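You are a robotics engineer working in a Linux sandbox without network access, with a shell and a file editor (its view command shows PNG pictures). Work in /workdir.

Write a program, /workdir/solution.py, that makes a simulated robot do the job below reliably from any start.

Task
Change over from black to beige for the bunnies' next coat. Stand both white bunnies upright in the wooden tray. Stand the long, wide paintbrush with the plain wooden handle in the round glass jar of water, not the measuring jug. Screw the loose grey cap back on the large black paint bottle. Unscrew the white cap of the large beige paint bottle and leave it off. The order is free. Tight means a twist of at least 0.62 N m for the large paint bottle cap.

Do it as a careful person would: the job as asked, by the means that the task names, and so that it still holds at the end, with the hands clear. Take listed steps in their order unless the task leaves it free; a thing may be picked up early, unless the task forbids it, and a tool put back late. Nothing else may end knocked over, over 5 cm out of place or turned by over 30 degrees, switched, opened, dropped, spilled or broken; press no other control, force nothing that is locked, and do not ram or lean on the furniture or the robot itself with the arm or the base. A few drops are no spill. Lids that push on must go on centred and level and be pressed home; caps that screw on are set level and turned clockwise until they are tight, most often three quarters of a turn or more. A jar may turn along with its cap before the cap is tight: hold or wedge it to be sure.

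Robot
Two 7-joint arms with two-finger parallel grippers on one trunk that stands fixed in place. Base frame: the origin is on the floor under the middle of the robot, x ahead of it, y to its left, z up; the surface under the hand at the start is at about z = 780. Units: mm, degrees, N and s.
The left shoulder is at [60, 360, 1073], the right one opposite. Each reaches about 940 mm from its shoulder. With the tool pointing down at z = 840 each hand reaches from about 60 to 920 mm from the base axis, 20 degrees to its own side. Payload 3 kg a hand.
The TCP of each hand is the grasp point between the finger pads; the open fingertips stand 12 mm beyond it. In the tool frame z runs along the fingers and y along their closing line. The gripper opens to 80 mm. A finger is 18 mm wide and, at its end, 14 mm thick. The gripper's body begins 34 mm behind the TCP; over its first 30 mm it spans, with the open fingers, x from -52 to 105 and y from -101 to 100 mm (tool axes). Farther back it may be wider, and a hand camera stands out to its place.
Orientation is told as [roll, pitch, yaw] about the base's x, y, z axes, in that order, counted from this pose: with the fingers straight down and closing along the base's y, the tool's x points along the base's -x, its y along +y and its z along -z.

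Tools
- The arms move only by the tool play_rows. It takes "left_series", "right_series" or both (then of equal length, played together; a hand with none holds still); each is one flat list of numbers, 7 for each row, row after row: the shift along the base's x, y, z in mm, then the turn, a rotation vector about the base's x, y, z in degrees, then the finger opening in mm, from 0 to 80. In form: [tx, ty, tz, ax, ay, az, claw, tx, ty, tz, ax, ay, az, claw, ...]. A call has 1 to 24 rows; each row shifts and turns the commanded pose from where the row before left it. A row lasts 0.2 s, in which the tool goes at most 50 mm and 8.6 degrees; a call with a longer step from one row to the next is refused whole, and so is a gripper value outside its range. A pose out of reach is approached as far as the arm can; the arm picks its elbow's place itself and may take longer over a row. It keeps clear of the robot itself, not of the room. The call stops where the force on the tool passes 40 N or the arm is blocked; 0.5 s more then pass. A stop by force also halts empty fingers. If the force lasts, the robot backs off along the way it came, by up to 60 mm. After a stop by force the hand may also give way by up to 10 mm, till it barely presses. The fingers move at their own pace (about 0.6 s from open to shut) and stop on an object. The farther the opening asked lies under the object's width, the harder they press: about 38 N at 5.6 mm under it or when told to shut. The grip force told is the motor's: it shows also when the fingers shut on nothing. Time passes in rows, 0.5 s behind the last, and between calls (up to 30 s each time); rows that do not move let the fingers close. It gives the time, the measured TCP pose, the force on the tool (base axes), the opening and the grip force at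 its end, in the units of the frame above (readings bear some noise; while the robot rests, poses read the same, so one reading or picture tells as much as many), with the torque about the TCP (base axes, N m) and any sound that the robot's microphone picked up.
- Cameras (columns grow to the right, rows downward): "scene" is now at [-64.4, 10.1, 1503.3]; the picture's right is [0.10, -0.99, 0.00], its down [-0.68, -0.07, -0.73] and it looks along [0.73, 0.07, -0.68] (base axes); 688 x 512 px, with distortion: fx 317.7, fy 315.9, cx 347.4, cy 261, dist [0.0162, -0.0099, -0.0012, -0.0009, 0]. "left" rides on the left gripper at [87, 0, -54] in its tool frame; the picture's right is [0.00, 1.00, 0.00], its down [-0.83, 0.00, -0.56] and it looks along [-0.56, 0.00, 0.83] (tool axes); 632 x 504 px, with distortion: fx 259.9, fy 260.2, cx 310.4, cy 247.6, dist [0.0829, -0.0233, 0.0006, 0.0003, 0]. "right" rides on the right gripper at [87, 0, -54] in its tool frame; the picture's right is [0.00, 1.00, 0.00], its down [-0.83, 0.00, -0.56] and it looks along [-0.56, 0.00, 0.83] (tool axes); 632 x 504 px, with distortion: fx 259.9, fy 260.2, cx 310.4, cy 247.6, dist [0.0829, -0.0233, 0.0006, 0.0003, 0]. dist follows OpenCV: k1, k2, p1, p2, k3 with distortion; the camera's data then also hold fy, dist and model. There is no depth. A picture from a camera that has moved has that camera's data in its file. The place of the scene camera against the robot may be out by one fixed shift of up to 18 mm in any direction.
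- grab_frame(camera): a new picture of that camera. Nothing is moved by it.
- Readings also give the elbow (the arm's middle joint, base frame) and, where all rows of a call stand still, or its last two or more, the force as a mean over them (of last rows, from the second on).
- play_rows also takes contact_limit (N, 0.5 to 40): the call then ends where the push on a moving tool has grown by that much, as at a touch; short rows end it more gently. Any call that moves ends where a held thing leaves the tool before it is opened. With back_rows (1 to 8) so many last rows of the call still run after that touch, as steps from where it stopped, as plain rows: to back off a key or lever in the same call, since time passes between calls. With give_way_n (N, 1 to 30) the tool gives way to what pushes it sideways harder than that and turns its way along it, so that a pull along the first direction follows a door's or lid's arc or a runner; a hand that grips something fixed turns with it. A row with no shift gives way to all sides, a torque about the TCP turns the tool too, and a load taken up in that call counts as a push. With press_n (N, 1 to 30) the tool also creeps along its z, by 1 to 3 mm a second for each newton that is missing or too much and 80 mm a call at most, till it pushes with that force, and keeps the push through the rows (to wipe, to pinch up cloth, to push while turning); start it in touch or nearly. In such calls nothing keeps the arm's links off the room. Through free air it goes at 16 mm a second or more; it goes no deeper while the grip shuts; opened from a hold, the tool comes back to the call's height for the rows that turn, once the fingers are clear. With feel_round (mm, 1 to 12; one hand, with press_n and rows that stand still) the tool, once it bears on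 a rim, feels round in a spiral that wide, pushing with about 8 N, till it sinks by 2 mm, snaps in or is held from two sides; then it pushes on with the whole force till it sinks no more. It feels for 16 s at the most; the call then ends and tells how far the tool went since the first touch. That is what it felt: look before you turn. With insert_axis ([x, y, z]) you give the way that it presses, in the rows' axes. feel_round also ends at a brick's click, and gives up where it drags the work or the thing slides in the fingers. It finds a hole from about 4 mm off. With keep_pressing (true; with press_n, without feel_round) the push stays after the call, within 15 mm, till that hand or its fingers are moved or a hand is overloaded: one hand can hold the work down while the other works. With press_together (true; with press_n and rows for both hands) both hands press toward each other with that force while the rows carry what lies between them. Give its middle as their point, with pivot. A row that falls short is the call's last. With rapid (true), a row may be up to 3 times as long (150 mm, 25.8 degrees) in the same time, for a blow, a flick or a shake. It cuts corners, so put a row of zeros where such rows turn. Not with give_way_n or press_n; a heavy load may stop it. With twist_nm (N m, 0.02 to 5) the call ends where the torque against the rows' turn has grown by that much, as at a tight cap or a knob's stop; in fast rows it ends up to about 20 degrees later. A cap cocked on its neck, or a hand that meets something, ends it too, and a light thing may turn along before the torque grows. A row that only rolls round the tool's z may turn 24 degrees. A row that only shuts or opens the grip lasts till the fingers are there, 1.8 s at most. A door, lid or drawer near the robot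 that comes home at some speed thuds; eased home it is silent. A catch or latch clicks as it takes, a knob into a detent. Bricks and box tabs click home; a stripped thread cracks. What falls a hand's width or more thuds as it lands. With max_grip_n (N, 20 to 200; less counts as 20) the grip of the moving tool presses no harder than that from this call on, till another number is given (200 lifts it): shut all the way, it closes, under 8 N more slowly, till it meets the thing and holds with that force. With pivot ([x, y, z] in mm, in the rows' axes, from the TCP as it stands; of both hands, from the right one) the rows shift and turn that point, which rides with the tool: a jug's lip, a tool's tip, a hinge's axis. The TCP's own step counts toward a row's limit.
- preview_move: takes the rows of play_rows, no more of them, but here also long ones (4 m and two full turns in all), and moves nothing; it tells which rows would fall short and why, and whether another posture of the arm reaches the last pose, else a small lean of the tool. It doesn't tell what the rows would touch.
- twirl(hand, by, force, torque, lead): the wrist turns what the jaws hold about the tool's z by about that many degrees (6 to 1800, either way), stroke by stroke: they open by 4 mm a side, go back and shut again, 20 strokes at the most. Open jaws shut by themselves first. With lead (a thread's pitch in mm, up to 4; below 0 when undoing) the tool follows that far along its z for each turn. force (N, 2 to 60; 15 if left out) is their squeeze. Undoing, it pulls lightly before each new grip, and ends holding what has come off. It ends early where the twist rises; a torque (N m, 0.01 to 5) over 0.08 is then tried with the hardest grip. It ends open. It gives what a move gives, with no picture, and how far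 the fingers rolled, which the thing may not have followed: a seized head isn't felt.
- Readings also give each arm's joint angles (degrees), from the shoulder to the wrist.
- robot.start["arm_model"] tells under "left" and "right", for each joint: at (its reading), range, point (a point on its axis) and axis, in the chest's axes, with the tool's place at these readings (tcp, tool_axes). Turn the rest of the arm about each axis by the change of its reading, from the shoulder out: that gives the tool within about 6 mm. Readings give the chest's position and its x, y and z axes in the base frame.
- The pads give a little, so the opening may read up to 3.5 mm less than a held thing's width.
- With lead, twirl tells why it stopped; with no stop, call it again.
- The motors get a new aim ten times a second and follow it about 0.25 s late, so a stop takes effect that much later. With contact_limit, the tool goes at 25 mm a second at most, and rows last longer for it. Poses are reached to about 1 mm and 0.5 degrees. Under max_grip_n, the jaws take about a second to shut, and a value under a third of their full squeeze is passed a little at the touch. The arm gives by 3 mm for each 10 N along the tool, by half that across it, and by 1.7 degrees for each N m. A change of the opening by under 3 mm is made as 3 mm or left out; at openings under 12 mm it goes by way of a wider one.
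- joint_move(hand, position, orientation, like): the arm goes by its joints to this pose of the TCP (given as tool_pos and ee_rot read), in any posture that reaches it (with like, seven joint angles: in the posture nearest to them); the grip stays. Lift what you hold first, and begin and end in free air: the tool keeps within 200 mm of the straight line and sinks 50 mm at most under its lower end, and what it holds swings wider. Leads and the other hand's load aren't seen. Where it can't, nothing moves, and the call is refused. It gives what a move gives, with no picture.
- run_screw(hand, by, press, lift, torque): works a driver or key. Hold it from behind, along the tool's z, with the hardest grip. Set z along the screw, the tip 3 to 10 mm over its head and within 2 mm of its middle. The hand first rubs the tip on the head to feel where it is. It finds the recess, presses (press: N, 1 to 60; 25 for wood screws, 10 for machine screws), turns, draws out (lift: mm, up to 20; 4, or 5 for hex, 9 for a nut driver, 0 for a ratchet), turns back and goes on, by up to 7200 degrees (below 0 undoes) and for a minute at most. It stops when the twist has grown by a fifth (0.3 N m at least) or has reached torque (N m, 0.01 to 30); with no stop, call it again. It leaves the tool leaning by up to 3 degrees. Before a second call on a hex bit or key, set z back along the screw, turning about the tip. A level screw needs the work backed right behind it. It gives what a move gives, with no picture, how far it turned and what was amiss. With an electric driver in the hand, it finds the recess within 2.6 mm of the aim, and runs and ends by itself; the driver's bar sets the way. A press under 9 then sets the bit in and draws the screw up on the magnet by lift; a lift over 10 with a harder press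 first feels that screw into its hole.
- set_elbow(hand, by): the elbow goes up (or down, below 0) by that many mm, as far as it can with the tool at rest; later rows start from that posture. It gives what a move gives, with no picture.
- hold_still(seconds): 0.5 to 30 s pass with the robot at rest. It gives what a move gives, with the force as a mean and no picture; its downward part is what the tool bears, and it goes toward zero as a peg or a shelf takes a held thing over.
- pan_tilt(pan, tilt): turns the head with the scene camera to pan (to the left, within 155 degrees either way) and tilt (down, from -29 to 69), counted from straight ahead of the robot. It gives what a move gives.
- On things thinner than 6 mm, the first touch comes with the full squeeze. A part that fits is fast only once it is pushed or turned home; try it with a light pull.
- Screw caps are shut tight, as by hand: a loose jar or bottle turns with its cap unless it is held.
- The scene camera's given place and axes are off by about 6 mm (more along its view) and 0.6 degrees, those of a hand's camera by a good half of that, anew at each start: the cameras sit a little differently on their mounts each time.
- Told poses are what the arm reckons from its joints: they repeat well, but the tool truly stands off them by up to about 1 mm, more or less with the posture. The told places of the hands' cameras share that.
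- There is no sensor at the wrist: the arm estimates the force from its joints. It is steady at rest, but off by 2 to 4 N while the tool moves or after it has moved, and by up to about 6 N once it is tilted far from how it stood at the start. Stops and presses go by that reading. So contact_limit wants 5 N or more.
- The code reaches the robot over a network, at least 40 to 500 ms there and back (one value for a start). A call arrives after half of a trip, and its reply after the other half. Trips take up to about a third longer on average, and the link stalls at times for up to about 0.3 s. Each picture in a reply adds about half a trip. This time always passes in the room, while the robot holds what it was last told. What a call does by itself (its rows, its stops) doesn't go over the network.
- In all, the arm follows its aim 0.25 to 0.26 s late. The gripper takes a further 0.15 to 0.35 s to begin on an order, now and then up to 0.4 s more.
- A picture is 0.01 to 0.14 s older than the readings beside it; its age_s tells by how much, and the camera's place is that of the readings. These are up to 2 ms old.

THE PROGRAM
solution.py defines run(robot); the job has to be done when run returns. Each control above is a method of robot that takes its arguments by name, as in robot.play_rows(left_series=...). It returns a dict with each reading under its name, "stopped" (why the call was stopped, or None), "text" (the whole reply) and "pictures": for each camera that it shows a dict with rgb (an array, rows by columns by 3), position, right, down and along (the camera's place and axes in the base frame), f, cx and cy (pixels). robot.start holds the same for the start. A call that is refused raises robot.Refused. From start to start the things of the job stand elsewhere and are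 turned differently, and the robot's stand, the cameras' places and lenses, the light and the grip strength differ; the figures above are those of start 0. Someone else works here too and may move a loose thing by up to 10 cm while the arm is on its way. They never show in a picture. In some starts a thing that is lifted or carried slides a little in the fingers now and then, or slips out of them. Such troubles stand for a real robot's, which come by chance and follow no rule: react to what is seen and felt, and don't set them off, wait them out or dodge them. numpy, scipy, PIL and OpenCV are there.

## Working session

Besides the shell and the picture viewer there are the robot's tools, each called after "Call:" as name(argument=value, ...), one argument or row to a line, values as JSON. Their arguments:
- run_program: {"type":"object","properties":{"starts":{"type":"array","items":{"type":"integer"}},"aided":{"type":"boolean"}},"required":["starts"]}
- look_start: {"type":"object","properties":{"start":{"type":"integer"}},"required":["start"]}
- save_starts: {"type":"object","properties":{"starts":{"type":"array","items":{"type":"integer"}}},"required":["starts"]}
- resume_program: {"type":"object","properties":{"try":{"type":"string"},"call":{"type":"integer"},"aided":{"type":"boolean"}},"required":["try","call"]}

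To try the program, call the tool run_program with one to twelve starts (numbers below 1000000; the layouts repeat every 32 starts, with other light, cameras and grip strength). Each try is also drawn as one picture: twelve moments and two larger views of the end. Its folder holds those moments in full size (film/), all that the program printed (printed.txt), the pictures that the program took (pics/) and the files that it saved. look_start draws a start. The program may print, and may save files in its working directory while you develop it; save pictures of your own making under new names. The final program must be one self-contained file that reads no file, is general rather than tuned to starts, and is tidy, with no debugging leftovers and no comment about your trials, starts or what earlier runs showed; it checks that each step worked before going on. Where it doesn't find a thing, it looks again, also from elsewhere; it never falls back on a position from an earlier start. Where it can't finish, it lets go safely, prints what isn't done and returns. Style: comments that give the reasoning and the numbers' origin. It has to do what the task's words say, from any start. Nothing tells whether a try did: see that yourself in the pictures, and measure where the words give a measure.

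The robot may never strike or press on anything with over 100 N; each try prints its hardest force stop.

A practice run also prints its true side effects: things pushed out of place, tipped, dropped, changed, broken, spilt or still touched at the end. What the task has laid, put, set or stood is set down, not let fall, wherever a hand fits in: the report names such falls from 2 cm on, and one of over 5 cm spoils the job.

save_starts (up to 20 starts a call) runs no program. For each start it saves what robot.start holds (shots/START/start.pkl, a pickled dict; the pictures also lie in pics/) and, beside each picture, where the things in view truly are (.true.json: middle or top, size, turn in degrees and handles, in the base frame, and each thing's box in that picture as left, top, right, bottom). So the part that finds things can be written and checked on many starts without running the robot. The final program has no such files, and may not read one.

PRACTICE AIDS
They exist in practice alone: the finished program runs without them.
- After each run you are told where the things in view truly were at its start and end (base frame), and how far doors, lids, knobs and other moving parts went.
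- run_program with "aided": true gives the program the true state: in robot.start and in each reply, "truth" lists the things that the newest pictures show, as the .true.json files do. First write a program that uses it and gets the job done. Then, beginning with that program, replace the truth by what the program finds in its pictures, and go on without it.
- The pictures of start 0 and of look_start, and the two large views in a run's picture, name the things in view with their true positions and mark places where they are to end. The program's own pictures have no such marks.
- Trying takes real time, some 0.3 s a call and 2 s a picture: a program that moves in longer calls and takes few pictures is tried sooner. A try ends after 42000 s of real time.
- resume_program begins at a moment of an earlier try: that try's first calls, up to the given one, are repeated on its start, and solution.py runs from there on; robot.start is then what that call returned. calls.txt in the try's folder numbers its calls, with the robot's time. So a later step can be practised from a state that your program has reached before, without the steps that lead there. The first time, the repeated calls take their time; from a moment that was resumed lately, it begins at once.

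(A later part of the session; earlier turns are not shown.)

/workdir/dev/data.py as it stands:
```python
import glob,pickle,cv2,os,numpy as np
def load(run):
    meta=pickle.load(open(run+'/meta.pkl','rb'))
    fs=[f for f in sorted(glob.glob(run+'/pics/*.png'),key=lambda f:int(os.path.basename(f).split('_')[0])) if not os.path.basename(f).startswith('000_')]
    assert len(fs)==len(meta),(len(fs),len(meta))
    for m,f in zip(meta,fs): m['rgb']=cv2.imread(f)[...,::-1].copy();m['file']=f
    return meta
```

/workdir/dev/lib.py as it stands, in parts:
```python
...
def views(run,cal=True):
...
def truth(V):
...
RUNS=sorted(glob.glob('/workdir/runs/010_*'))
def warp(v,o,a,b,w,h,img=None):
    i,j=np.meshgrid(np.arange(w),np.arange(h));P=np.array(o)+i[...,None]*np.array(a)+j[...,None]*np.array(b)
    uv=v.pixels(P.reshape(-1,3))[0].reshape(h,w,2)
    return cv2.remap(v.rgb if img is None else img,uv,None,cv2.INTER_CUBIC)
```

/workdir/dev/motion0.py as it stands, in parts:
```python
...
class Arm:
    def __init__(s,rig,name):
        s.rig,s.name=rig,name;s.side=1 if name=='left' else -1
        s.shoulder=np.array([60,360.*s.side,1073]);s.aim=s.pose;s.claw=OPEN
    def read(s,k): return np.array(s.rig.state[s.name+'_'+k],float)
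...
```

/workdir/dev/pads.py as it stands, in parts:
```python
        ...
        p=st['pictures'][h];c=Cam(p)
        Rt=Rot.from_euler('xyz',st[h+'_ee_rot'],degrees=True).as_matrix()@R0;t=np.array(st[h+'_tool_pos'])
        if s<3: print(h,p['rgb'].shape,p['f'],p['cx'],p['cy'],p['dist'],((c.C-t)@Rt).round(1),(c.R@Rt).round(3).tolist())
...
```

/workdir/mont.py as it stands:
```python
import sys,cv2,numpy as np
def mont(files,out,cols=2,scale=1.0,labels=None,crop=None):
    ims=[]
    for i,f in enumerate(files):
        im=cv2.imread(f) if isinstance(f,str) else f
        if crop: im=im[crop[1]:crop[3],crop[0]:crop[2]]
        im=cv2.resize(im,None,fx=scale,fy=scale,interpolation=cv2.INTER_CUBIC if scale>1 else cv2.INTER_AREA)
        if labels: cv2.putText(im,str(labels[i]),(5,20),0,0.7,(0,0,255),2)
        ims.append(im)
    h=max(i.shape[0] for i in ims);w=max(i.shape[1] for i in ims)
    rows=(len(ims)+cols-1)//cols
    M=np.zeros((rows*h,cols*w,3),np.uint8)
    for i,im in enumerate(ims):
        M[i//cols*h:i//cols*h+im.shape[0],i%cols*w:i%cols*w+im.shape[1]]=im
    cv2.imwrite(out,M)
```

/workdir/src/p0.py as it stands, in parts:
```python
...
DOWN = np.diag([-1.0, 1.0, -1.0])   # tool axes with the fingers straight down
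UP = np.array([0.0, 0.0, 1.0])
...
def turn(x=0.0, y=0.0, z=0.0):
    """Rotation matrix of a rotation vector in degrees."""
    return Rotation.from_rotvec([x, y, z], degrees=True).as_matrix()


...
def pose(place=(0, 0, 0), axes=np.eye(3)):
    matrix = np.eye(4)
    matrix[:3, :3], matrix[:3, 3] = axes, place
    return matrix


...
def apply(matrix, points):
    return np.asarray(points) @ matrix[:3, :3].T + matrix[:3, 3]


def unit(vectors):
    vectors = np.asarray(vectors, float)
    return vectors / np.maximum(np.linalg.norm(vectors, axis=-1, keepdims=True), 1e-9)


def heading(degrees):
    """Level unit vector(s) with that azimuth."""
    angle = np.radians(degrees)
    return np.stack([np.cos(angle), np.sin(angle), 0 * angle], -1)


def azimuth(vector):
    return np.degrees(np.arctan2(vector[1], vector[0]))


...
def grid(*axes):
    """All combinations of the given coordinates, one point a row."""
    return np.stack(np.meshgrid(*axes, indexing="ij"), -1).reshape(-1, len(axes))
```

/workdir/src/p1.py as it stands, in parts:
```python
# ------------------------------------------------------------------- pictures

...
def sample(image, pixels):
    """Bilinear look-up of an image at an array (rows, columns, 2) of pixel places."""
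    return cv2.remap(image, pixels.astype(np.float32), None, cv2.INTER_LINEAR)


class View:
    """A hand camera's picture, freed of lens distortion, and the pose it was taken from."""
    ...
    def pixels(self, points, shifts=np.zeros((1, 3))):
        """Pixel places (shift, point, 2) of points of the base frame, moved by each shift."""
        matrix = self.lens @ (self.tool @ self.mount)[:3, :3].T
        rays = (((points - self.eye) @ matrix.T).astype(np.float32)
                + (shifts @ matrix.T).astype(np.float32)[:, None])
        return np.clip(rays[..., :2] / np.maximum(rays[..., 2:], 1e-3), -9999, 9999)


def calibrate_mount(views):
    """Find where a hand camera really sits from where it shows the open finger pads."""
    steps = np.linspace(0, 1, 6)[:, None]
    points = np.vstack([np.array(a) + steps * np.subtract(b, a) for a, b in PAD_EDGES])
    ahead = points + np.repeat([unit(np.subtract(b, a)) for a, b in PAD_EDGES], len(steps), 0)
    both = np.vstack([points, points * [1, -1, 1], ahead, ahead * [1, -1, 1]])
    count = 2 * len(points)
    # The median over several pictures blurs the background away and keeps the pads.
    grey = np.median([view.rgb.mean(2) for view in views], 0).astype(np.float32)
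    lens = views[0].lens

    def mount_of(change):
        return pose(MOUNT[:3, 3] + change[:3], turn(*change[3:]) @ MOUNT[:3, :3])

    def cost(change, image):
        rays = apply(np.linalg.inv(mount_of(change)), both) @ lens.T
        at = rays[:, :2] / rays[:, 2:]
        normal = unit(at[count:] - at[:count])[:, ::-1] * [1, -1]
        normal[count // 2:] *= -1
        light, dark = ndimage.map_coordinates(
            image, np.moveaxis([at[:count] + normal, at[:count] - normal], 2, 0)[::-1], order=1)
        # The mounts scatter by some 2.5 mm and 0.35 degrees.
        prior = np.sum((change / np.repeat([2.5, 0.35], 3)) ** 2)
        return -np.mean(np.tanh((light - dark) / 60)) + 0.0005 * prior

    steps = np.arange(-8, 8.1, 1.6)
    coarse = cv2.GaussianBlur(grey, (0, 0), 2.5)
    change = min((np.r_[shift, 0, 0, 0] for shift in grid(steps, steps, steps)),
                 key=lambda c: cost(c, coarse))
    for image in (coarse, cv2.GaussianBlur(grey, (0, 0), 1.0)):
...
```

View /workdir/v/a.png

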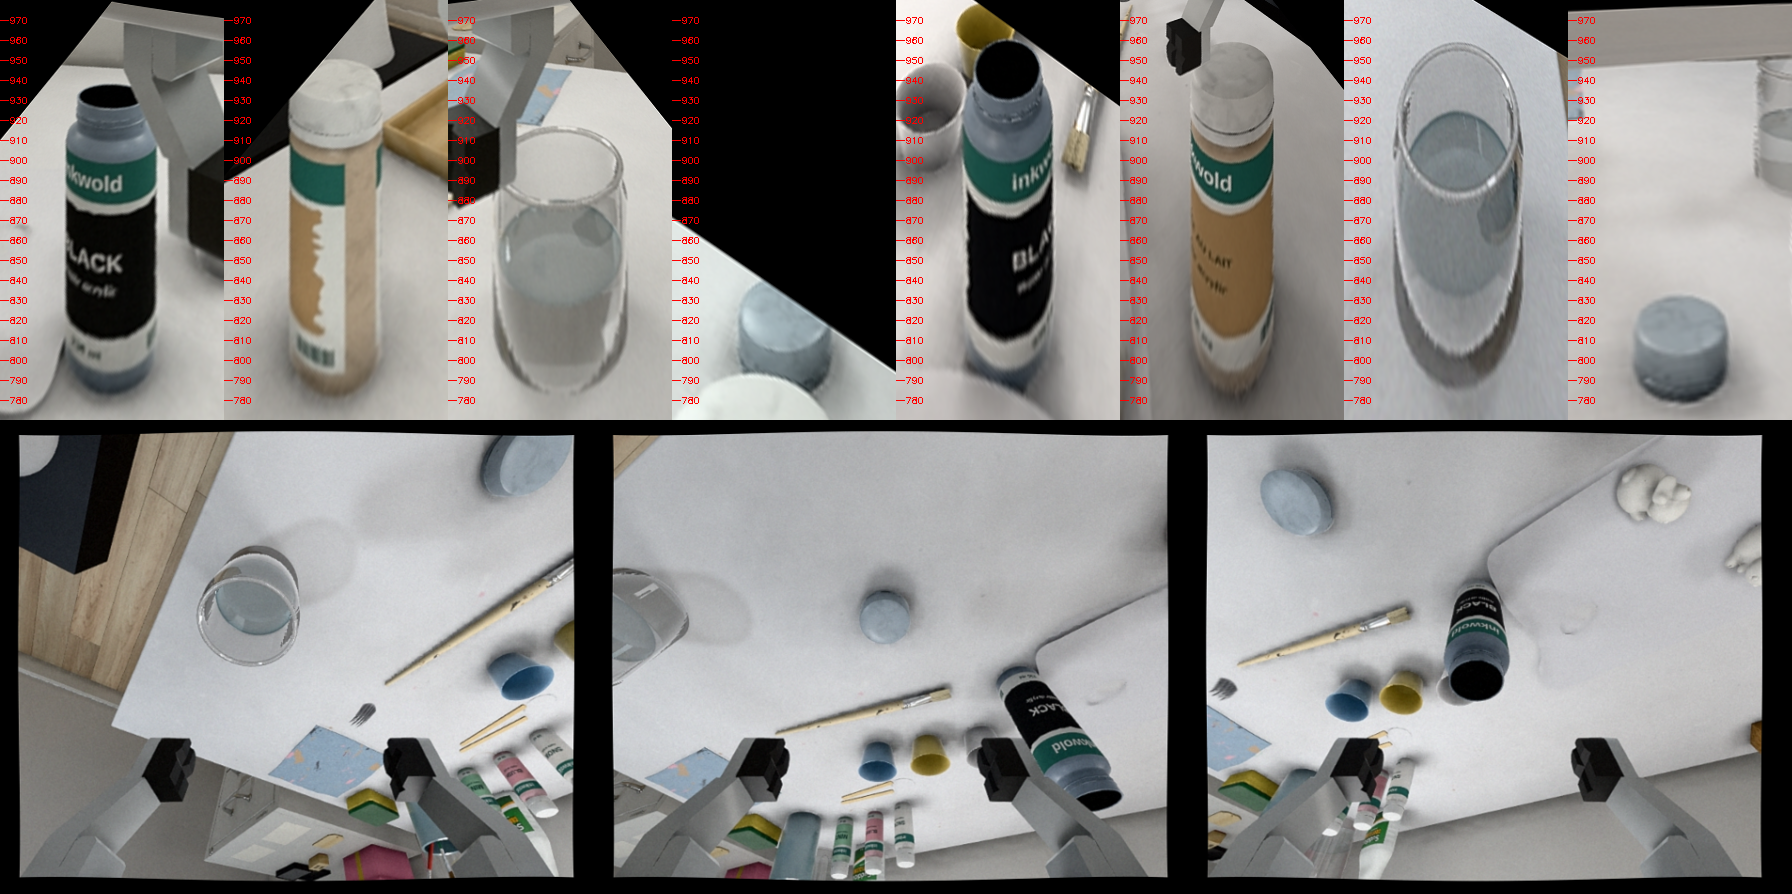

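```bash
cd /workdir/dev; cat > bunviews.py <<'E'
from lib import *
def bviews():
    V=[]
    for f in sorted(glob.glob('/workdir/runs/005_start0/snap_*_b*.pkl')):
        p=pickle.load(open(f,'rb'));st=p['state']
        R=Rotation.from_euler('xyz',st['left_ee_rot'],degrees=True).as_matrix()@DOWN
        cam=pose(p['position'],np.array([p['right'],p['down'],p['along']]).T);u,_,w=np.linalg.svd(cam[:3,:3]);cam[:3,:3]=u@w
        tool=cam@np.linalg.inv(pose([87.9,-.4,-53.4],MOUNT[:3,:3]))
        v=View(p,tool,st['left_opening'],np.load('/workdir/runs/010_start0/mount_left.npy'));v.truth=p['truth'];V.append(v)
    return V
def crop(v,c,half=42,px=.3):
    z=unit(np.array(c)-v.eye);x=unit(np.cross(z,UP));y=np.cross(z,x);n=int(2*half/px)
    return warp(v,np.array(c)-half*(x+y),x*px,y*px,n,n),(np.array(c)-half*(x+y),x,y,z,px)
if __name__=='__main__':
    V=bviews();print([t for t in V[0].truth if t['name'][:3]=='bun'])
    ims=[crop(v,[362,300,814])[0][...,::-1].copy() for v in V]
    lab=['%d/%d'%((azimuth(v.eye-[362,300,814])-89+180)%360-180,np.degrees(np.arcsin(unit(v.eye-[362,300,814])[2]))) for v in V]
    mont(ims,'/workdir/v/a.png',cols=6,labels=lab)
E
python bunviews.py
```

```text
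[{'name': 'bunny figurine', 'centre': [362.0, 300.0, 815.0], 'size': [58.0, 37.0, 59.0], 'yaw': 89.0, 'tilt': 0, 'foot_top_z': [785.0, 844.0]}, {'name': 'bunny figurine', 'centre': [650.0, 68.0, 810.0], 'size': [58.0, 37.0, 59.0], 'yaw': 91.0, 'tilt': 0, 'foot_top_z': [780.0, 840.0]}]
```

View /workdir/v/a.png

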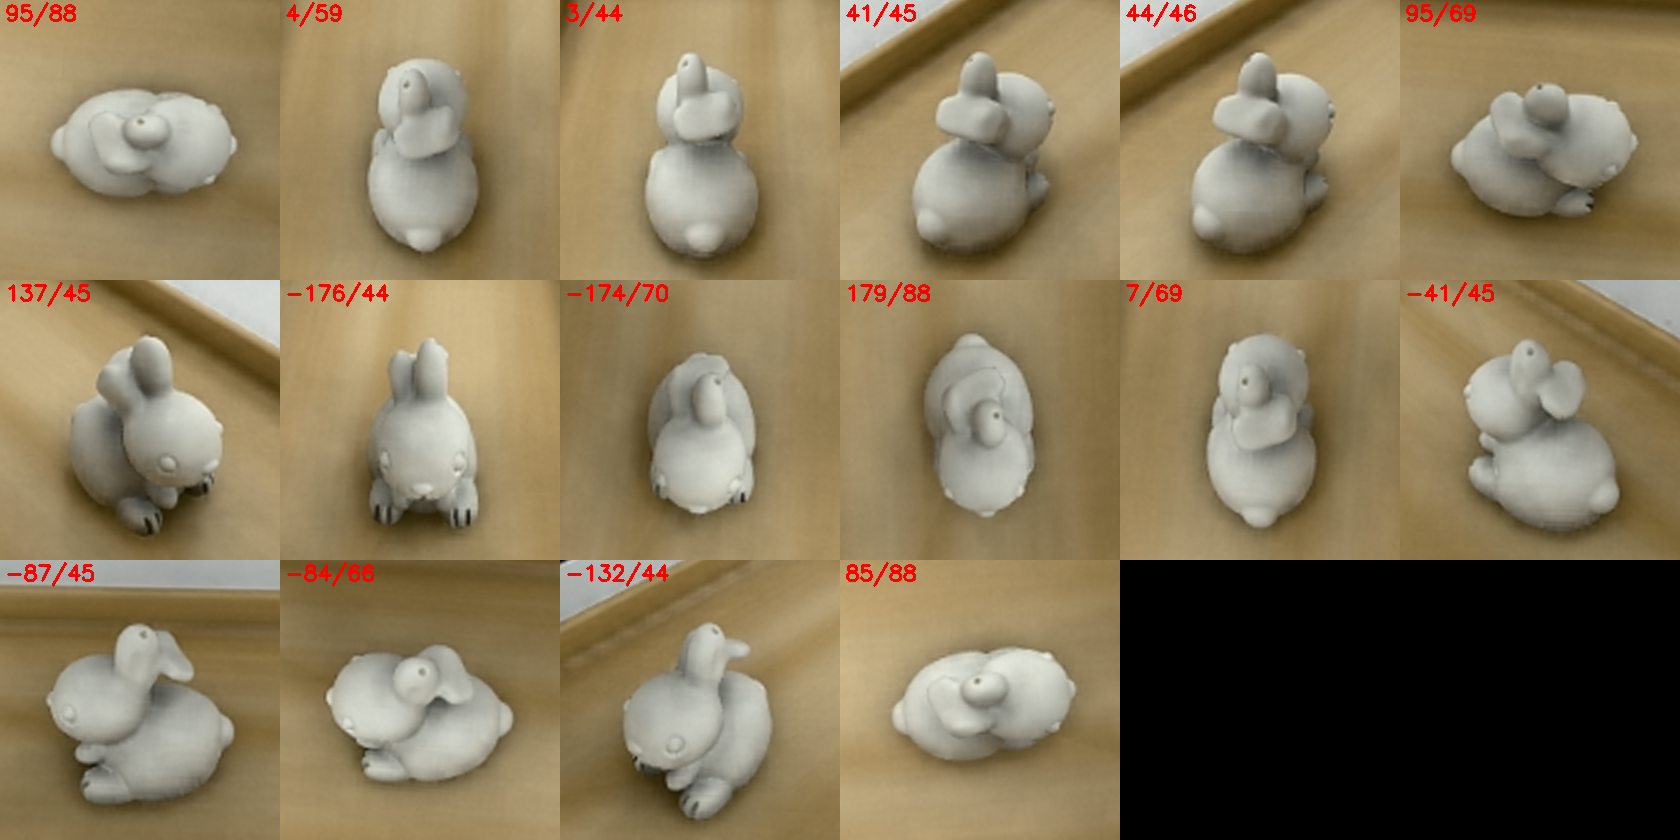

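```bash
cd /workdir/dev; cat > fitbun.py <<'E'
from bunviews import *
from scipy.optimize import least_squares
V=bviews();C=np.array([362,300,785.])
Rb=turn(z=89)
data=[]
for v in V:
    w,(o,x,y,z,px)=crop(v,[362,300,814],42,.6);w=w.astype(float)
    sat=(w[...,0]-w[...,2])/w.sum(2)*3
    m=(cv2.GaussianBlur(sat,(0,0),.7)<0.27).astype(np.uint8)
    n,l=cv2.connectedComponents(m);m=ndimage.binary_fill_holes(l==l[70,70]).astype(np.uint8)
    sd=(cv2.distanceTransform(1-m,cv2.DIST_L2,5)-cv2.distanceTransform(m,cv2.DIST_L2,5))*px
    sd-=np.sign(sd)*px/2
    j,i=np.nonzero(np.abs(sd)<2.5);k=np.arange(0,len(i),3);i,j=i[k],j[k]
    P=o+i[:,None]*x*px+j[:,None]*y*px
    data.append(((v.eye-C)@Rb,unit(P-v.eye)@Rb,sd[j,i]))
P0=np.array([[8,0,14,19,17,15,0,0,0],[-13,0,31,15,14,12.5,0,0,0],[-3,-3,48,6,5,11,0,10,0],[1,6,44,5,4,10,0,25,0],[9,1,46,4,10,6,0,0,0],
 [-11,11,5,9,5,5,0,0,0],[-11,-11,5,9,5,5,0,0,0],[26,0,14,5,5,5,0,0,0],[-15,0,16,6,8,3,0,0,0]],float)
def sdist(P,eye,d):
    out=[]
    for p in P:
        A=turn(*p[6:9])*p[3:6];Ai=np.linalg.inv(A)
        q=Ai@(eye-p[:3]);e=unit(d@Ai.T);c=q-(e@q)[:,None]*e;r=np.linalg.norm(c,axis=1)
        out.append((r-1)/np.linalg.norm(unit(c)@Ai,axis=1))
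    return np.min(out,0)
def res(x):
    P=x.reshape(-1,9)
    r=np.concatenate([sdist(P,e,d)-s for e,d,s in data])
    return np.r_[r,((P-P0)*[.8,.8,.8,1.2,1.2,1.2,.08,.08,.08]).ravel(),(P[5]*[1,-1,1,1,1,1,-1,1,-1]-P[6])*5,P[[0,1,7,8]][:,[6,8]].ravel()*3]
s=least_squares(res,P0.ravel(),loss='soft_l1',f_scale=.7,max_nfev=25);P=s.x.reshape(-1,9);print(P.round(1),np.sqrt(np.mean(s.fun**2)))
np.save('bun.npy',P)
ims=[]
for v in V:
    w,(o,x,y,z,px)=crop(v,[362,300,814]);w=w[...,::-1].copy();d=(unit(C+[0,0,29]-v.eye))@Rb
    for p in P:
        A=turn(*p[6:9])*p[3:6];e=unit(np.linalg.inv(A)@d);a=unit(np.cross(e,[.3,.5,.1]));b=np.cross(e,a);th=np.linspace(0,6.28,60)[:,None]
        Q=p[:3]+(np.cos(th)*a+np.sin(th)*b)@A.T
        vis=Q[:,2]>0
        for p2 in P:
            if p2 is p or (p2==p).all(): continue
            Ai=np.linalg.inv(turn(*p2[6:9])*p2[3:6]);q=(Q-p2[:3])@Ai.T;e2=unit(Ai@-d);t=np.maximum(0,-q@e2);vis&=np.linalg.norm(q+t[:,None]*e2,axis=1)>1
        W=Q[vis]@Rb.T+C;r=W-v.eye;W=v.eye+r*(((o-v.eye)@z)/(r@z))[:,None]
        for q in np.c_[(W-o)@x,(W-o)@y]/px: cv2.circle(w,tuple(q.round().astype(int)),1,(0,0,255),-1)
    ims.append(w)
mont(ims[:15:1][2:14],'/workdir/v/a.png',cols=6)
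E
time python fitbun.py
```

```text
[[  8.4   0.7  17.   17.   16.5   7.    1.6  12.7  -0.1]
 [-12.1  -1.1  31.7  15.7  13.6  10.7   1.5  -7.8   0. ]
 [ -1.   -2.7  46.3   6.9   5.1  13.   -1.   -1.5  12.8]
 [  3.2   4.6  40.5   7.5   4.   10.1 -10.9  17.3   9.3]
 [  8.3  -0.2  44.3   6.2   7.8   3.4 -12.   17.   19.5]
 [-10.7  10.1   5.1   7.5   5.9   4.   34.1  -8.5 -11.8]
 [  2.1 -10.7   6.3  20.9   6.1   7.6 -34.1  -8.6   8.6]
 [ 21.5   2.1  14.8   7.5   6.8   6.9  -0.    4.5   0. ]
 [-13.6  -7.6  14.2   6.2   4.    6.    0.   -1.    0. ]] 1.1493359933941705
real	0m25.753s
user	0m29.816s
sys	0m0.150s
```

View /workdir/v/a.png

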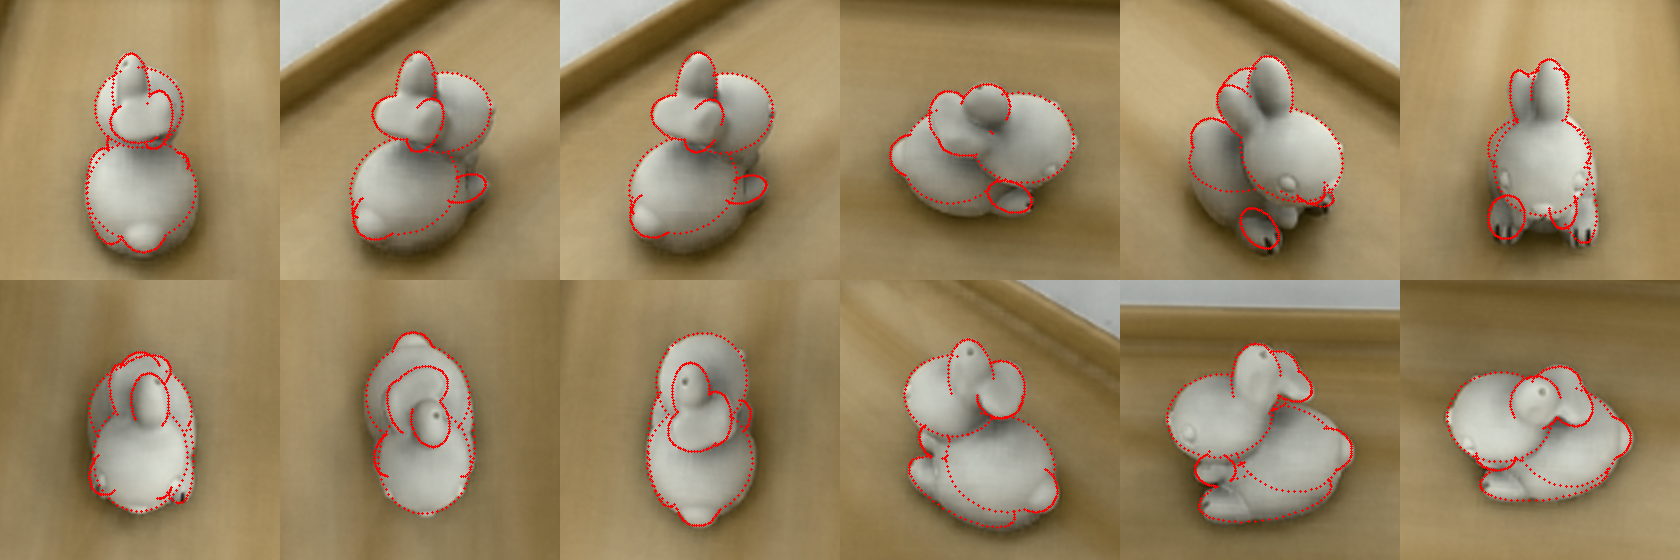

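```bash
cd /workdir/dev; sed -i 's/<0.27)/<0.47)/; s/(P\[5\]\*\[1,-1,1,1,1,1,-1,1,-1\]-P\[6\])\*5,/(P[5]*[1,-1,1,1,1,1,-1,1,-1]-P[6])*40,P[[0,1,7,8],1]*20,/; s/\[.8,.8,.8,1.2,1.2,1.2,.08,.08,.08\]/[1.5,1.5,1.5,3,3,3,.15,.15,.15]/' fitbun.py; python fitbun.py
```

```text
[[ 10.7 -17.6   9.5  32.    7.   -1.7  -2.9  -9.5 -10.3]
 [ -2.1  -1.1  34.3  39.6  14.7   2.5  -1.3  29.1   3.2]
 [  3.2 -19.8  59.2   3.9  -0.9  29.4  -8.6 -52.9   5.5]
 [  5.4  20.6  44.1   2.4  -7.4  12.4   3.5  32.6 -11.2]
 [ 27.   -7.8  59.2  -8.2  18.3  -1.  -38.3 -47.3  20.1]
 [ -9.1  14.1   6.5  35.3  -0.7   2.3  -0.1   3.6  -3.9]
 [ -5.9 -17.7   8.3  37.2   0.9   5.3   0.1   3.2   9.8]
 [ 20.2   0.2  14.3  10.4  10.4   7.5   0.    0.3   0. ]
 [-14.9   0.2  15.1   7.8  13.9   3.2  -0.7  -0.5   1.1]] 5.3812038727621045
```

View /workdir/v/a.png

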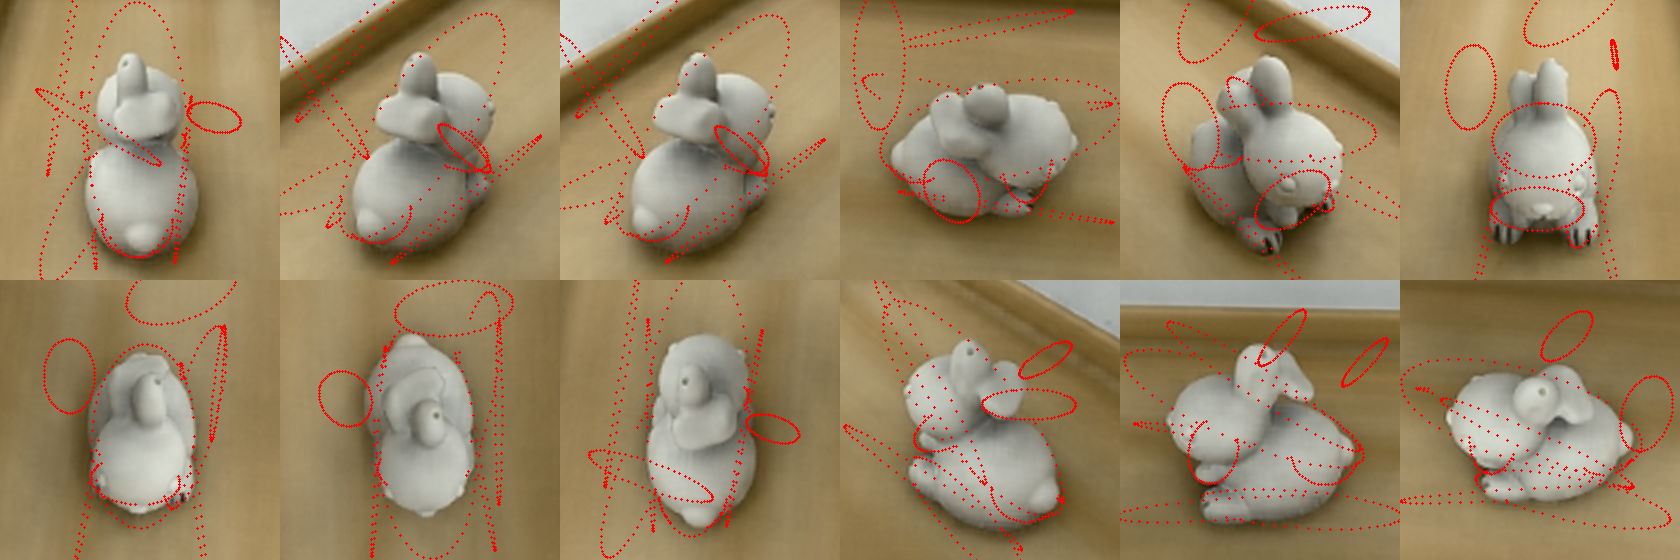

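```bash
cd /workdir; python - <<'E'
s=open('src/p1.py').read()
s=s.replace('''        return np.clip(rays[..., :2] / np.maximum(rays[..., 2:], 1e-3), -9999, 9999)
''','''        return np.clip(rays[..., :2] / np.maximum(rays[..., 2:], 1e-3), -9999, 9999)

    @cached_property
    def clear(self):
        """1 where the picture shows the room, 0 where it shows the hand itself."""
        mask, gap = self.inside.copy(), self.opening / 2
        parts = [grid([-19, 19], [-60, 60], [-33, -50]), grid([12, 19], [-104, 104], [-33, -36])]
        for side in (1, -1):
            tip = grid([-9, 9], side * np.array([gap, gap + 14]), [-6, 10])
            root = grid([-11, 11], side * np.array([gap + 4, gap + 27]), [-34])
            parts += [tip, np.vstack([tip[::2], root])]
        for corners in parts:
            outline = cv2.convexHull(self.pixels(apply(self.tool, corners))[0].astype(np.int32))
            cv2.fillConvexPoly(mask, outline, 0)
        return cv2.erode(mask, np.ones((9, 9), np.uint8)).astype(np.float32)

    @cached_property
    def edges(self):
        """Edge strength times (cos, sin) of twice the edge normal's angle, and self.clear.

        Twice the angle makes light-to-dark and dark-to-light alike. Strength is
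        taken against the surroundings, so that the faint rim of a white thing
        counts nearly as much as print on a label.
        """
        image = cv2.GaussianBlur(np.log(self.rgb + np.float32(40)), (0, 0), 0.9)
        dx, dy = (cv2.Sobel(image, -1, *order) for order in ((1, 0), (0, 1)))
        cos, sin = (dx * dx - dy * dy).sum(2), (2 * dx * dy).sum(2)
        strength = np.sqrt(np.hypot(cos, sin)) + 1e-6
        grain = np.median(strength[self.clear > 0])
        weight = self.clear / strength / (cv2.GaussianBlur(strength, (0, 0), 3) + 2.5 * grain)
        return np.dstack([cos * weight, sin * weight, self.clear])
''')
open('src/p1.py','w').write(s)
E
cat > dev/fitbun2.py <<'E'
from bunviews import *
V=bviews();C=np.array([362,300,785.]);Rb=turn(z=89)
P0=np.array([[8,0,13,19,17,15,0,0,0],[-12.5,0,30.5,15.5,14,12.5,0,-8,0],[-1,-3,46.5,6.5,5,12.5,0,0,10],[3,5,41,6.5,4,10,-11,17,9],[8.5,0,44.5,6,8,3.4,-12,17,20],
 [-11,11,5,9,5,5,0,0,0],[26,0,14,5,5,5,0,0,0],[-14,5,16,5,3,3,0,0,0]],float)
def full(P):
    m=[1,-1,1,1,1,1,-1,1,-1];return np.vstack([P,P[5]*m,P[7]*m])
th=np.linspace(0,2*np.pi,48,endpoint=False)[:,None,None]
def outline(P,d):
    A=Rotation.from_rotvec(P[:,6:9],degrees=True).as_matrix()*P[:,None,3:6];Ai=np.linalg.inv(A)
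    e=unit(np.einsum('kij,kj->ki',Ai,d-P[:,:3]));a=unit(np.cross(e,[.3,.5,.1]));b=np.cross(e,a)
    Q=(P[:,:3]+np.einsum('kij,nkj->nki',A,np.cos(th)*a+np.sin(th)*b)).reshape(-1,3);Tn=np.einsum('kij,nkj->nki',A,np.cos(th)*b-np.sin(th)*a).reshape(-1,3)*(2*np.pi/48)
    q=np.einsum('kij,nkj->nki',Ai,Q[:,None]-P[:,:3]);t=np.maximum(0,-(q*e).sum(2));r=np.linalg.norm(q+t[...,None]*e,axis=2)
    r[np.arange(len(Q)),np.arange(len(Q))%len(P)]=9
    return Q,Tn,np.clip((r.min(1)-.97)*10,0,1)*np.clip(Q[:,2],0,1)
def score(P,blur,sh):
    s=0
    for v,E in zip(V,blur):
        Q,Tn,w=outline(P,(v.eye-C-sh)@Rb);uv=v.pixels(np.r_[Q,Q+Tn]@Rb.T+C+sh)[0].astype(float);a,b=uv[:len(Q)],uv[len(Q):];t=b-a;L=np.linalg.norm(t,axis=1);t/=L[:,None]
        f=[ndimage.map_coordinates(E[...,k],a.T[::-1],order=1) for k in(0,1)]
        s+=(w*L*(-(t[:,0]**2-t[:,1]**2)*f[0]-2*t[:,0]*t[:,1]*f[1]-.45)).sum()
    return s/len(V)
sc=np.array([1,1,1,1,1,1,8,8,8.]);free=np.ones_like(P0);free[np.ix_([0,1,6],[1,6,8])]=0
x=np.zeros(P0.size+2)
for sg in(2,.7):
    blur=[cv2.GaussianBlur(v.edges,(0,0),sg) for v in V]
    f=lambda x:-score(full(P0+x[2:].reshape(-1,9)*sc*free),blur,np.r_[x[:2],0])+0.12*(x**2).sum()
    r=minimize(f,x,method='L-BFGS-B',options=dict(eps=.05,maxiter=25));x=r.x;print(r.fun,x[:2])
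P=full(P0+x[2:].reshape(-1,9)*sc*free);print(P.round(1));np.save('bun.npy',P);sh=np.r_[x[:2],0]
ims=[]
for v in V:
    w,(o,x,y,z,px)=crop(v,[362,300,814]);w=w[...,::-1].copy()
    Q,Tn,vis=outline(P,(v.eye-C-sh)@Rb)
    W=Q[vis>.5]@Rb.T+C+sh;r=W-v.eye;W=v.eye+r*(((o-v.eye)@z)/(r@z))[:,None]
    for q in np.c_[(W-o)@x,(W-o)@y]/px: cv2.circle(w,tuple(q.round().astype(int)),1,(0,0,255),-1)
    ims.append(w)
mont(ims[2:14],'/workdir/v/a.png',cols=6)
E
cd dev; time python fitbun2.py
```

```text
-35.91758815954009 [ 0.22 -0.29]
-113.12791092243613 [ 0.31 -0.27]
[[  6.5   0.   12.2  20.6  17.1  17.1   0.   -4.9   0. ]
 [-12.8   0.   31.   14.7  13.8  11.9   0.  -19.4   0. ]
 [ -0.9  -3.2  47.4   6.5   3.4  12.7  -3.1   2.1   6.6]
 [  3.1   4.8  42.1   5.7   4.2   9.6 -10.9  25.   -4. ]
 [  7.8   1.2  45.3   6.    8.5   3.8  -9.8  24.3  29.2]
 [ -9.5  12.1   4.5   9.6   4.8   5.4  -0.7  -8.4  -4.5]
 [ 25.1   0.   14.4   4.4   7.9   4.2   0.    0.1   0. ]
 [-13.6   4.   16.2   4.7   3.3   3.1  -0.2   2.4   3.3]
 [ -9.5 -12.1   4.5   9.6   4.8   5.4   0.7  -8.4   4.5]
 [-13.6  -4.   16.2   4.7   3.3   3.1   0.2   2.4  -3.3]]
real	2m9.564s
user	2m14.059s
sys	0m0.152s
```

View /workdir/v/a.png

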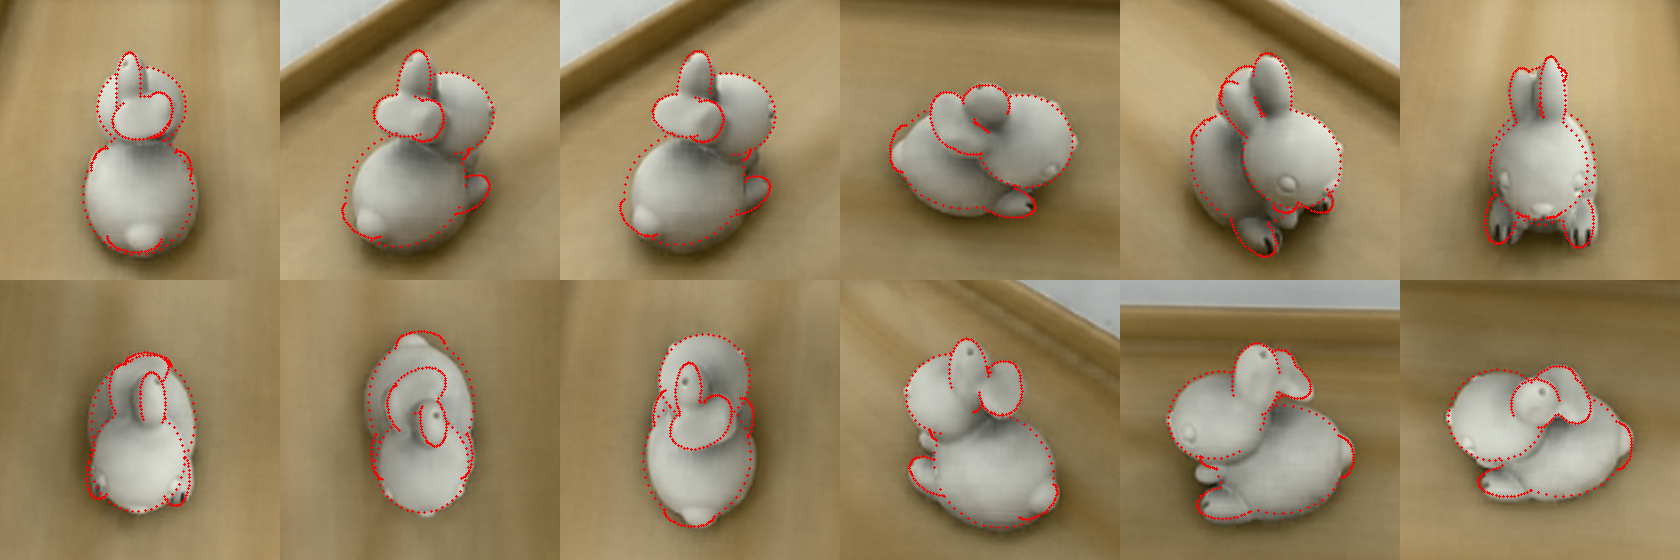

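```bash
cd /workdir; python - <<'E'
s=open('src/p1.py').read()
s=s.replace('''    @cached_property
    def edges(self):''','''    @cached_property
    def tints(self):
        """Log brightness, redness and blueness, all nought for the bare bench."""
        logs = np.log(cv2.GaussianBlur(self.rgb + np.float32(8), (0, 0), 1.0))
        red, green, blue = logs.transpose(2, 0, 1)
        tints = np.dstack([logs.mean(2), red - green, blue - green])
        # The bench is the bulk of what is light and nearly grey, whatever the colour cast.
        shown = tints[::4, ::4][self.clear[::4, ::4] > 0]
        pale = shown[np.abs(shown[:, 1] - shown[:, 2]) < 0.3]
        pale = pale if len(pale) else shown
        return tints - np.median(pale[pale[:, 0] >= np.percentile(pale[:, 0], 40)], 0)

    @cached_property
    def edges(self):''')
open('src/p1.py','w').write(s)
E
cat > dev/colours.py <<'E'
from lib import *
import json,collections
def shotviews(s):
    st=pickle.load(open(f'/workdir/shots/{s}/start.pkl','rb'));V=[];tr=[]
    for c in['scene','left','right']: tr+=json.load(open(f'/workdir/shots/{s}/pics/000_{c}.true.json'))['things']
    for h in('left','right'):
        tool=pose(st[h+'_tool_pos'],Rotation.from_euler('xyz',st[h+'_ee_rot'],degrees=True).as_matrix()@DOWN)
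        v=View(st['pictures'][h],tool,80);v.mount=calibrate_mount([v]);v.truth=tr;v.tag='start';V.append(v)
    return V
if __name__=='__main__':
  S=collections.defaultdict(list)
  sets=[views(r) for r in RUNS]+[shotviews(s) for s in range(32)]
  for V in sets:
    tr=[t for v in V for t in v.truth if 'centre' in t]
    try: T=truth(V)
    except Exception: continue
    for v in V:
        def add(n,P):
            uv=v.pixels(np.array(P,float).reshape(-1,3))
            if sample(v.clear,uv).min()>.99: S[n].append(np.median(sample(v.tints,uv)[0],0))
        def side(c,r,zs):
            u=unit([*(v.eye-c)[:2],0]);return [[*(c[:2]+r*(turn(z=a)@u)[:2]),z] for z in zs for a in(-30,0,30)]
        for n in('black','beige'):
            c=np.array(T[n]['centre'])
            if np.linalg.norm((v.eye-c)[:2])>80: add(n+' label',side(c,25,[820,840,860]));add('teal',side(c,25,[880,890]));add(n+' shoulder',side(c,24,[900]))
        add('mouth',[*T['black']['centre'][:2],923]);add('whitecap',[*T['beige']['centre'][:2],931]);add('cap',[*T['cap']['centre'][:2],804]+grid([-10,0,10],[-10,0,10],[0]))
        add('water',[*T['jar']['centre'][:2],828]+grid([-15,0,15],[-15,0,15],[0]));add('tray',[*T['tray']['centre'][:2],785]+grid([-35,0,35],[-35,0,35],[0]))
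        b=T['brush'];add('brush',np.array(b['centre'])+np.linspace(-60,50,9)[:,None]*heading(b['yaw']))
        for b in T['bunnies']: add('bunny',np.array(b['centre'])+np.linspace(-15,15,5)[:,None]*heading(b['yaw'])-[0,0,6])
        k=np.array(T['black']['centre'])*[1,1,0]-[577,-98,0]
        add('bluecup',k+[625,-320,805]+grid([-10,0,10],[-10,0,10],[0]));add('rag',k+[583,-637,781]+grid([-40,0,40],[-40,0,40],[0]));add('paper',k+[700,0,781]+grid([-10,0,10],[-10,0,10],[0]))
        add('table',k+[300,50,780]+grid([-10,0,10],[-10,0,10],[0]));add('floor',v.eye+(k+[150,0,780]+grid([-10,0,10],[-30,0,30],[0])-v.eye));add('wheel',k+[600,445,820]+grid([-30,0,30],[-30,0,30],[0]))
  for n,a in S.items(): a=np.array(a);print('%-15s'%n,len(a),*np.percentile(a,[10,50,90],axis=0).T.round(2))
  ims=[]
  for V in sets[:4]:
    b=truth(V)['brush'];v=[v for v in V if v.tag.startswith('wide')][1];d=heading(b['yaw']);s=np.cross(UP,d)
    w=warp(v,np.array(b['centre'])-140*d+15*s,d/5,-s/5,1400,150)[...,::-1].copy()
    for x in range(-140,140,10): cv2.putText(w,str(x),((x+140)*5,10),0,.35,(0,0,255));cv2.line(w,((x+140)*5,0),((x+140)*5,20),(0,0,255))
    ims.append(w)
  b=truth(V)['tray'];v=[v for v in V if v.tag.startswith('wood')][1];d=heading(b['yaw']);s=np.cross(UP,d)
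  w=warp(v,np.array([*b['centre'][:2],802])-175*d+90*s,d/2,-s/2,700,360)[...,::-1].copy()
  v=sets[0][3];m=cv2.resize((v.rgb[...,::-1]*(.4+.6*v.clear[...,None])).astype(np.uint8),(451,360))
  cv2.imwrite('/workdir/v/a.png',np.vstack(ims+[np.pad(np.hstack([w,m]),((0,0),(0,249),(0,0)))]))
E
cd dev; time python colours.py
```

```text
black label     117 [-2.74 -2.55 -2.23] [-0.19 -0.04  0.02] [-0.12  0.09  0.29]
bunny           272 [-0.4  -0.21 -0.08] [0.01 0.01 0.02] [-0.04 -0.04 -0.03]
paper           155 [-0.07  0.03  0.07] [-0.01 -0.    0.  ] [0.   0.01 0.02]
wheel           38 [-0.16 -0.08  0.12] [-0.01 -0.    0.  ] [-0.01 -0.    0.  ]
mouth           85 [-3.33 -3.2  -3.05] [-0.05  0.01  0.06] [-0.04 -0.    0.09]
brush           103 [-0.3  -0.12 -0.04] [0.06 0.07 0.08] [-0.19 -0.18 -0.16]
bluecup         113 [-1.34 -1.2  -0.87] [-0.7  -0.57 -0.27] [0.14 0.28 0.31]
teal            175 [-1.32 -1.11 -0.8 ] [-0.89 -0.62 -0.22] [-0.1  -0.08 -0.04]
black shoulder  104 [-0.82 -0.68 -0.5 ] [-0.22 -0.14 -0.11] [0.06 0.08 0.1 ]
beige label     75 [-0.79 -0.58 -0.37] [-0.    0.18  0.22] [-0.39 -0.27 -0.03]
beige shoulder  61 [-0.86 -0.61 -0.41] [0.05 0.09 0.13] [-0.2  -0.14 -0.12]
whitecap        56 [-0.21 -0.1   0.02] [-0.01 -0.    0.  ] [-0.02 -0.01 -0.01]
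tray            37 [-0.38 -0.32 -0.26] [0.13 0.14 0.15] [-0.29 -0.28 -0.26]
table           56 [-0.87 -0.18 -0.08] [-0.    0.    0.16] [-0.33 -0.01 -0.  ]
cap             105 [-0.28 -0.18 -0.11] [-0.08 -0.07 -0.06] [0.04 0.05 0.05]
water           54 [-0.43 -0.36 -0.13] [-0.06 -0.05 -0.03] [-0.    0.    0.02]
rag             32 [-0.27 -0.22 -0.18] [-0.16 -0.15 -0.12] [0.09 0.1  0.11]
floor           19 [-2.64 -2.3  -1.59] [-0.04  0.05  0.17] [-0.24 -0.06  0.09]
real	0m18.600s
user	0m18.211s
sys	0m1.509s
```

View /workdir/v/a.png

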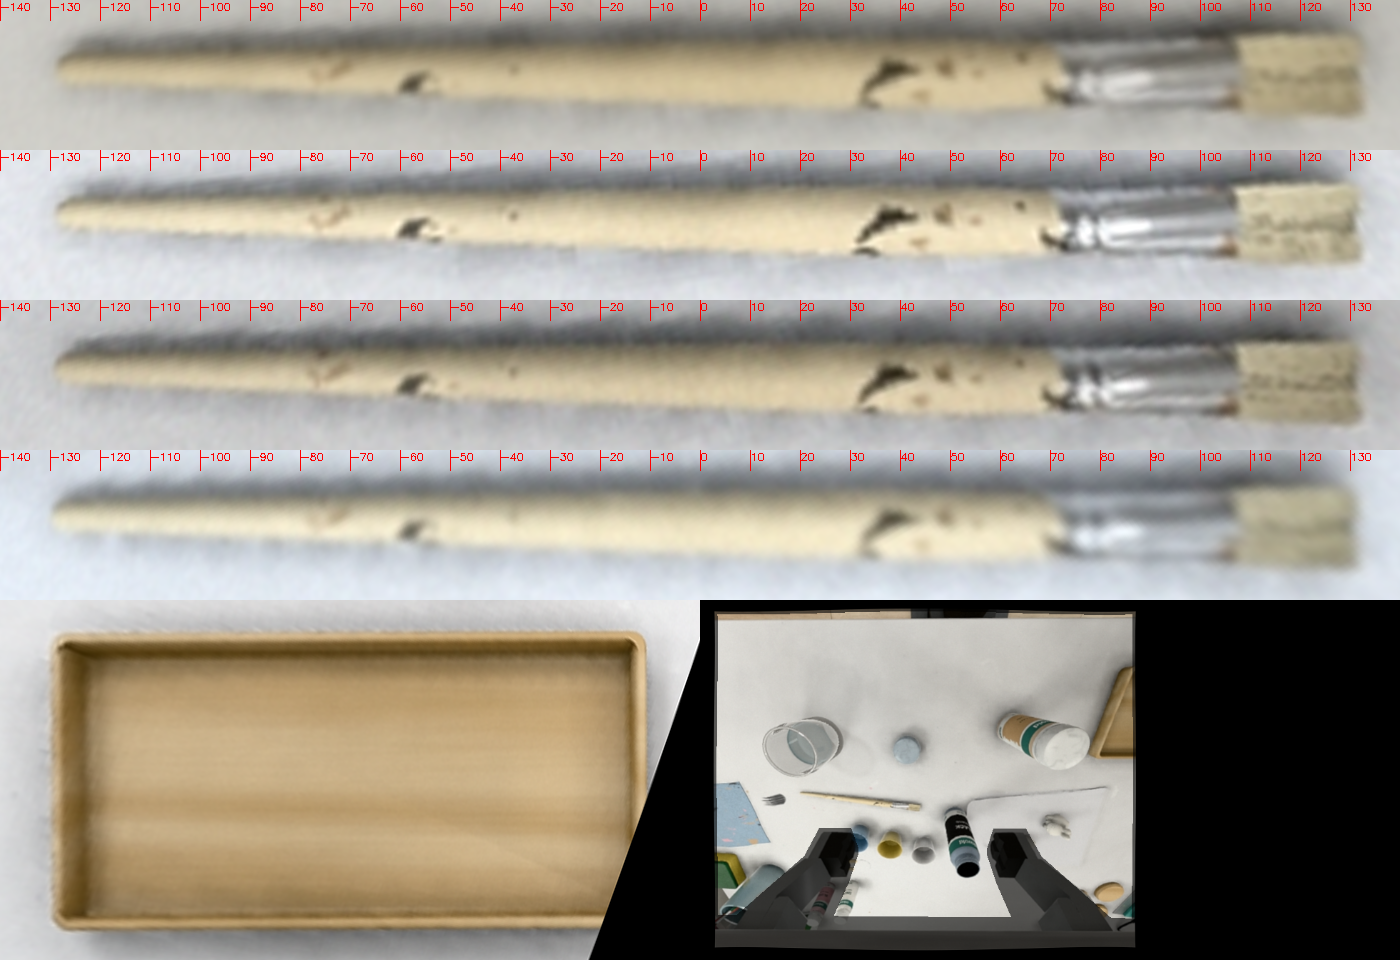

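```bash
cd /workdir; cat > dev/rests.py <<'E'
from lib import *
from scipy.spatial import ConvexHull
P=np.load('bun.npy');P[0]=[6.8,0,12.2,19.5,16.7,16.8,0,0,0];P[6,4]=5.5;P[2,4]=4
rng=np.random.default_rng(0);u=unit(rng.normal(size=(1500,3)))
pts=np.vstack([p[:3]+u@(turn(*p[6:9])*p[3:6]).T for p in P]);pts[:,2]=np.maximum(pts[:,2],0)
g=grid(*[np.arange(a,b,1.) for a,b in((-30,31),(-20,21),(0,61))]);ins=np.zeros(len(g),bool)
for p in P: ins|=np.linalg.norm((g-p[:3])@np.linalg.inv(turn(*p[6:9])*p[3:6]).T,axis=1)<1
com=g[ins].mean(0);print(com,ins.sum(),pts.min(0),pts.max(0))
H=pts[ConvexHull(pts).vertices]-com
import collections
res=collections.Counter()
for d in unit(rng.normal(size=(600,3))):
    for st in(.04,.01,.003):
        for i in range(150):
            c=unit(d+st*rng.normal(size=(12,3)));h=(c@H.T).max(1);
            if h.min()<(H@d).max(): d=c[h.argmin()]
    res[tuple((d*10).round().astype(int))+(round((H@d).max()),)]+=1
for k,n in res.most_common(12): d=unit(k[:3]);print(k,n,'tilt',np.degrees(np.arccos(-d[2])).round(),'centre z',(H@d).max()+(com-[0,0,29.5])@d)
E
cd dev; python rests.py
```

```text
[ 0.26  0.   19.76] 36784 [-27.24 -17.01   0.  ] [29.51 17.02 60.04]
(np.int64(1), np.int64(10), np.int64(2), 15) 255 tilt 101.0 centre z 13.952758341283182
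(np.int64(1), np.int64(-10), np.int64(3), 15) 234 tilt 107.0 centre z 12.957315254537217
(np.int64(0), np.int64(0), np.int64(-10), 20) 68 tilt 0.0 centre z 29.5
(np.int64(-9), np.int64(0), np.int64(-3), 24) 43 tilt 72.0 centre z 26.377633743998796
```

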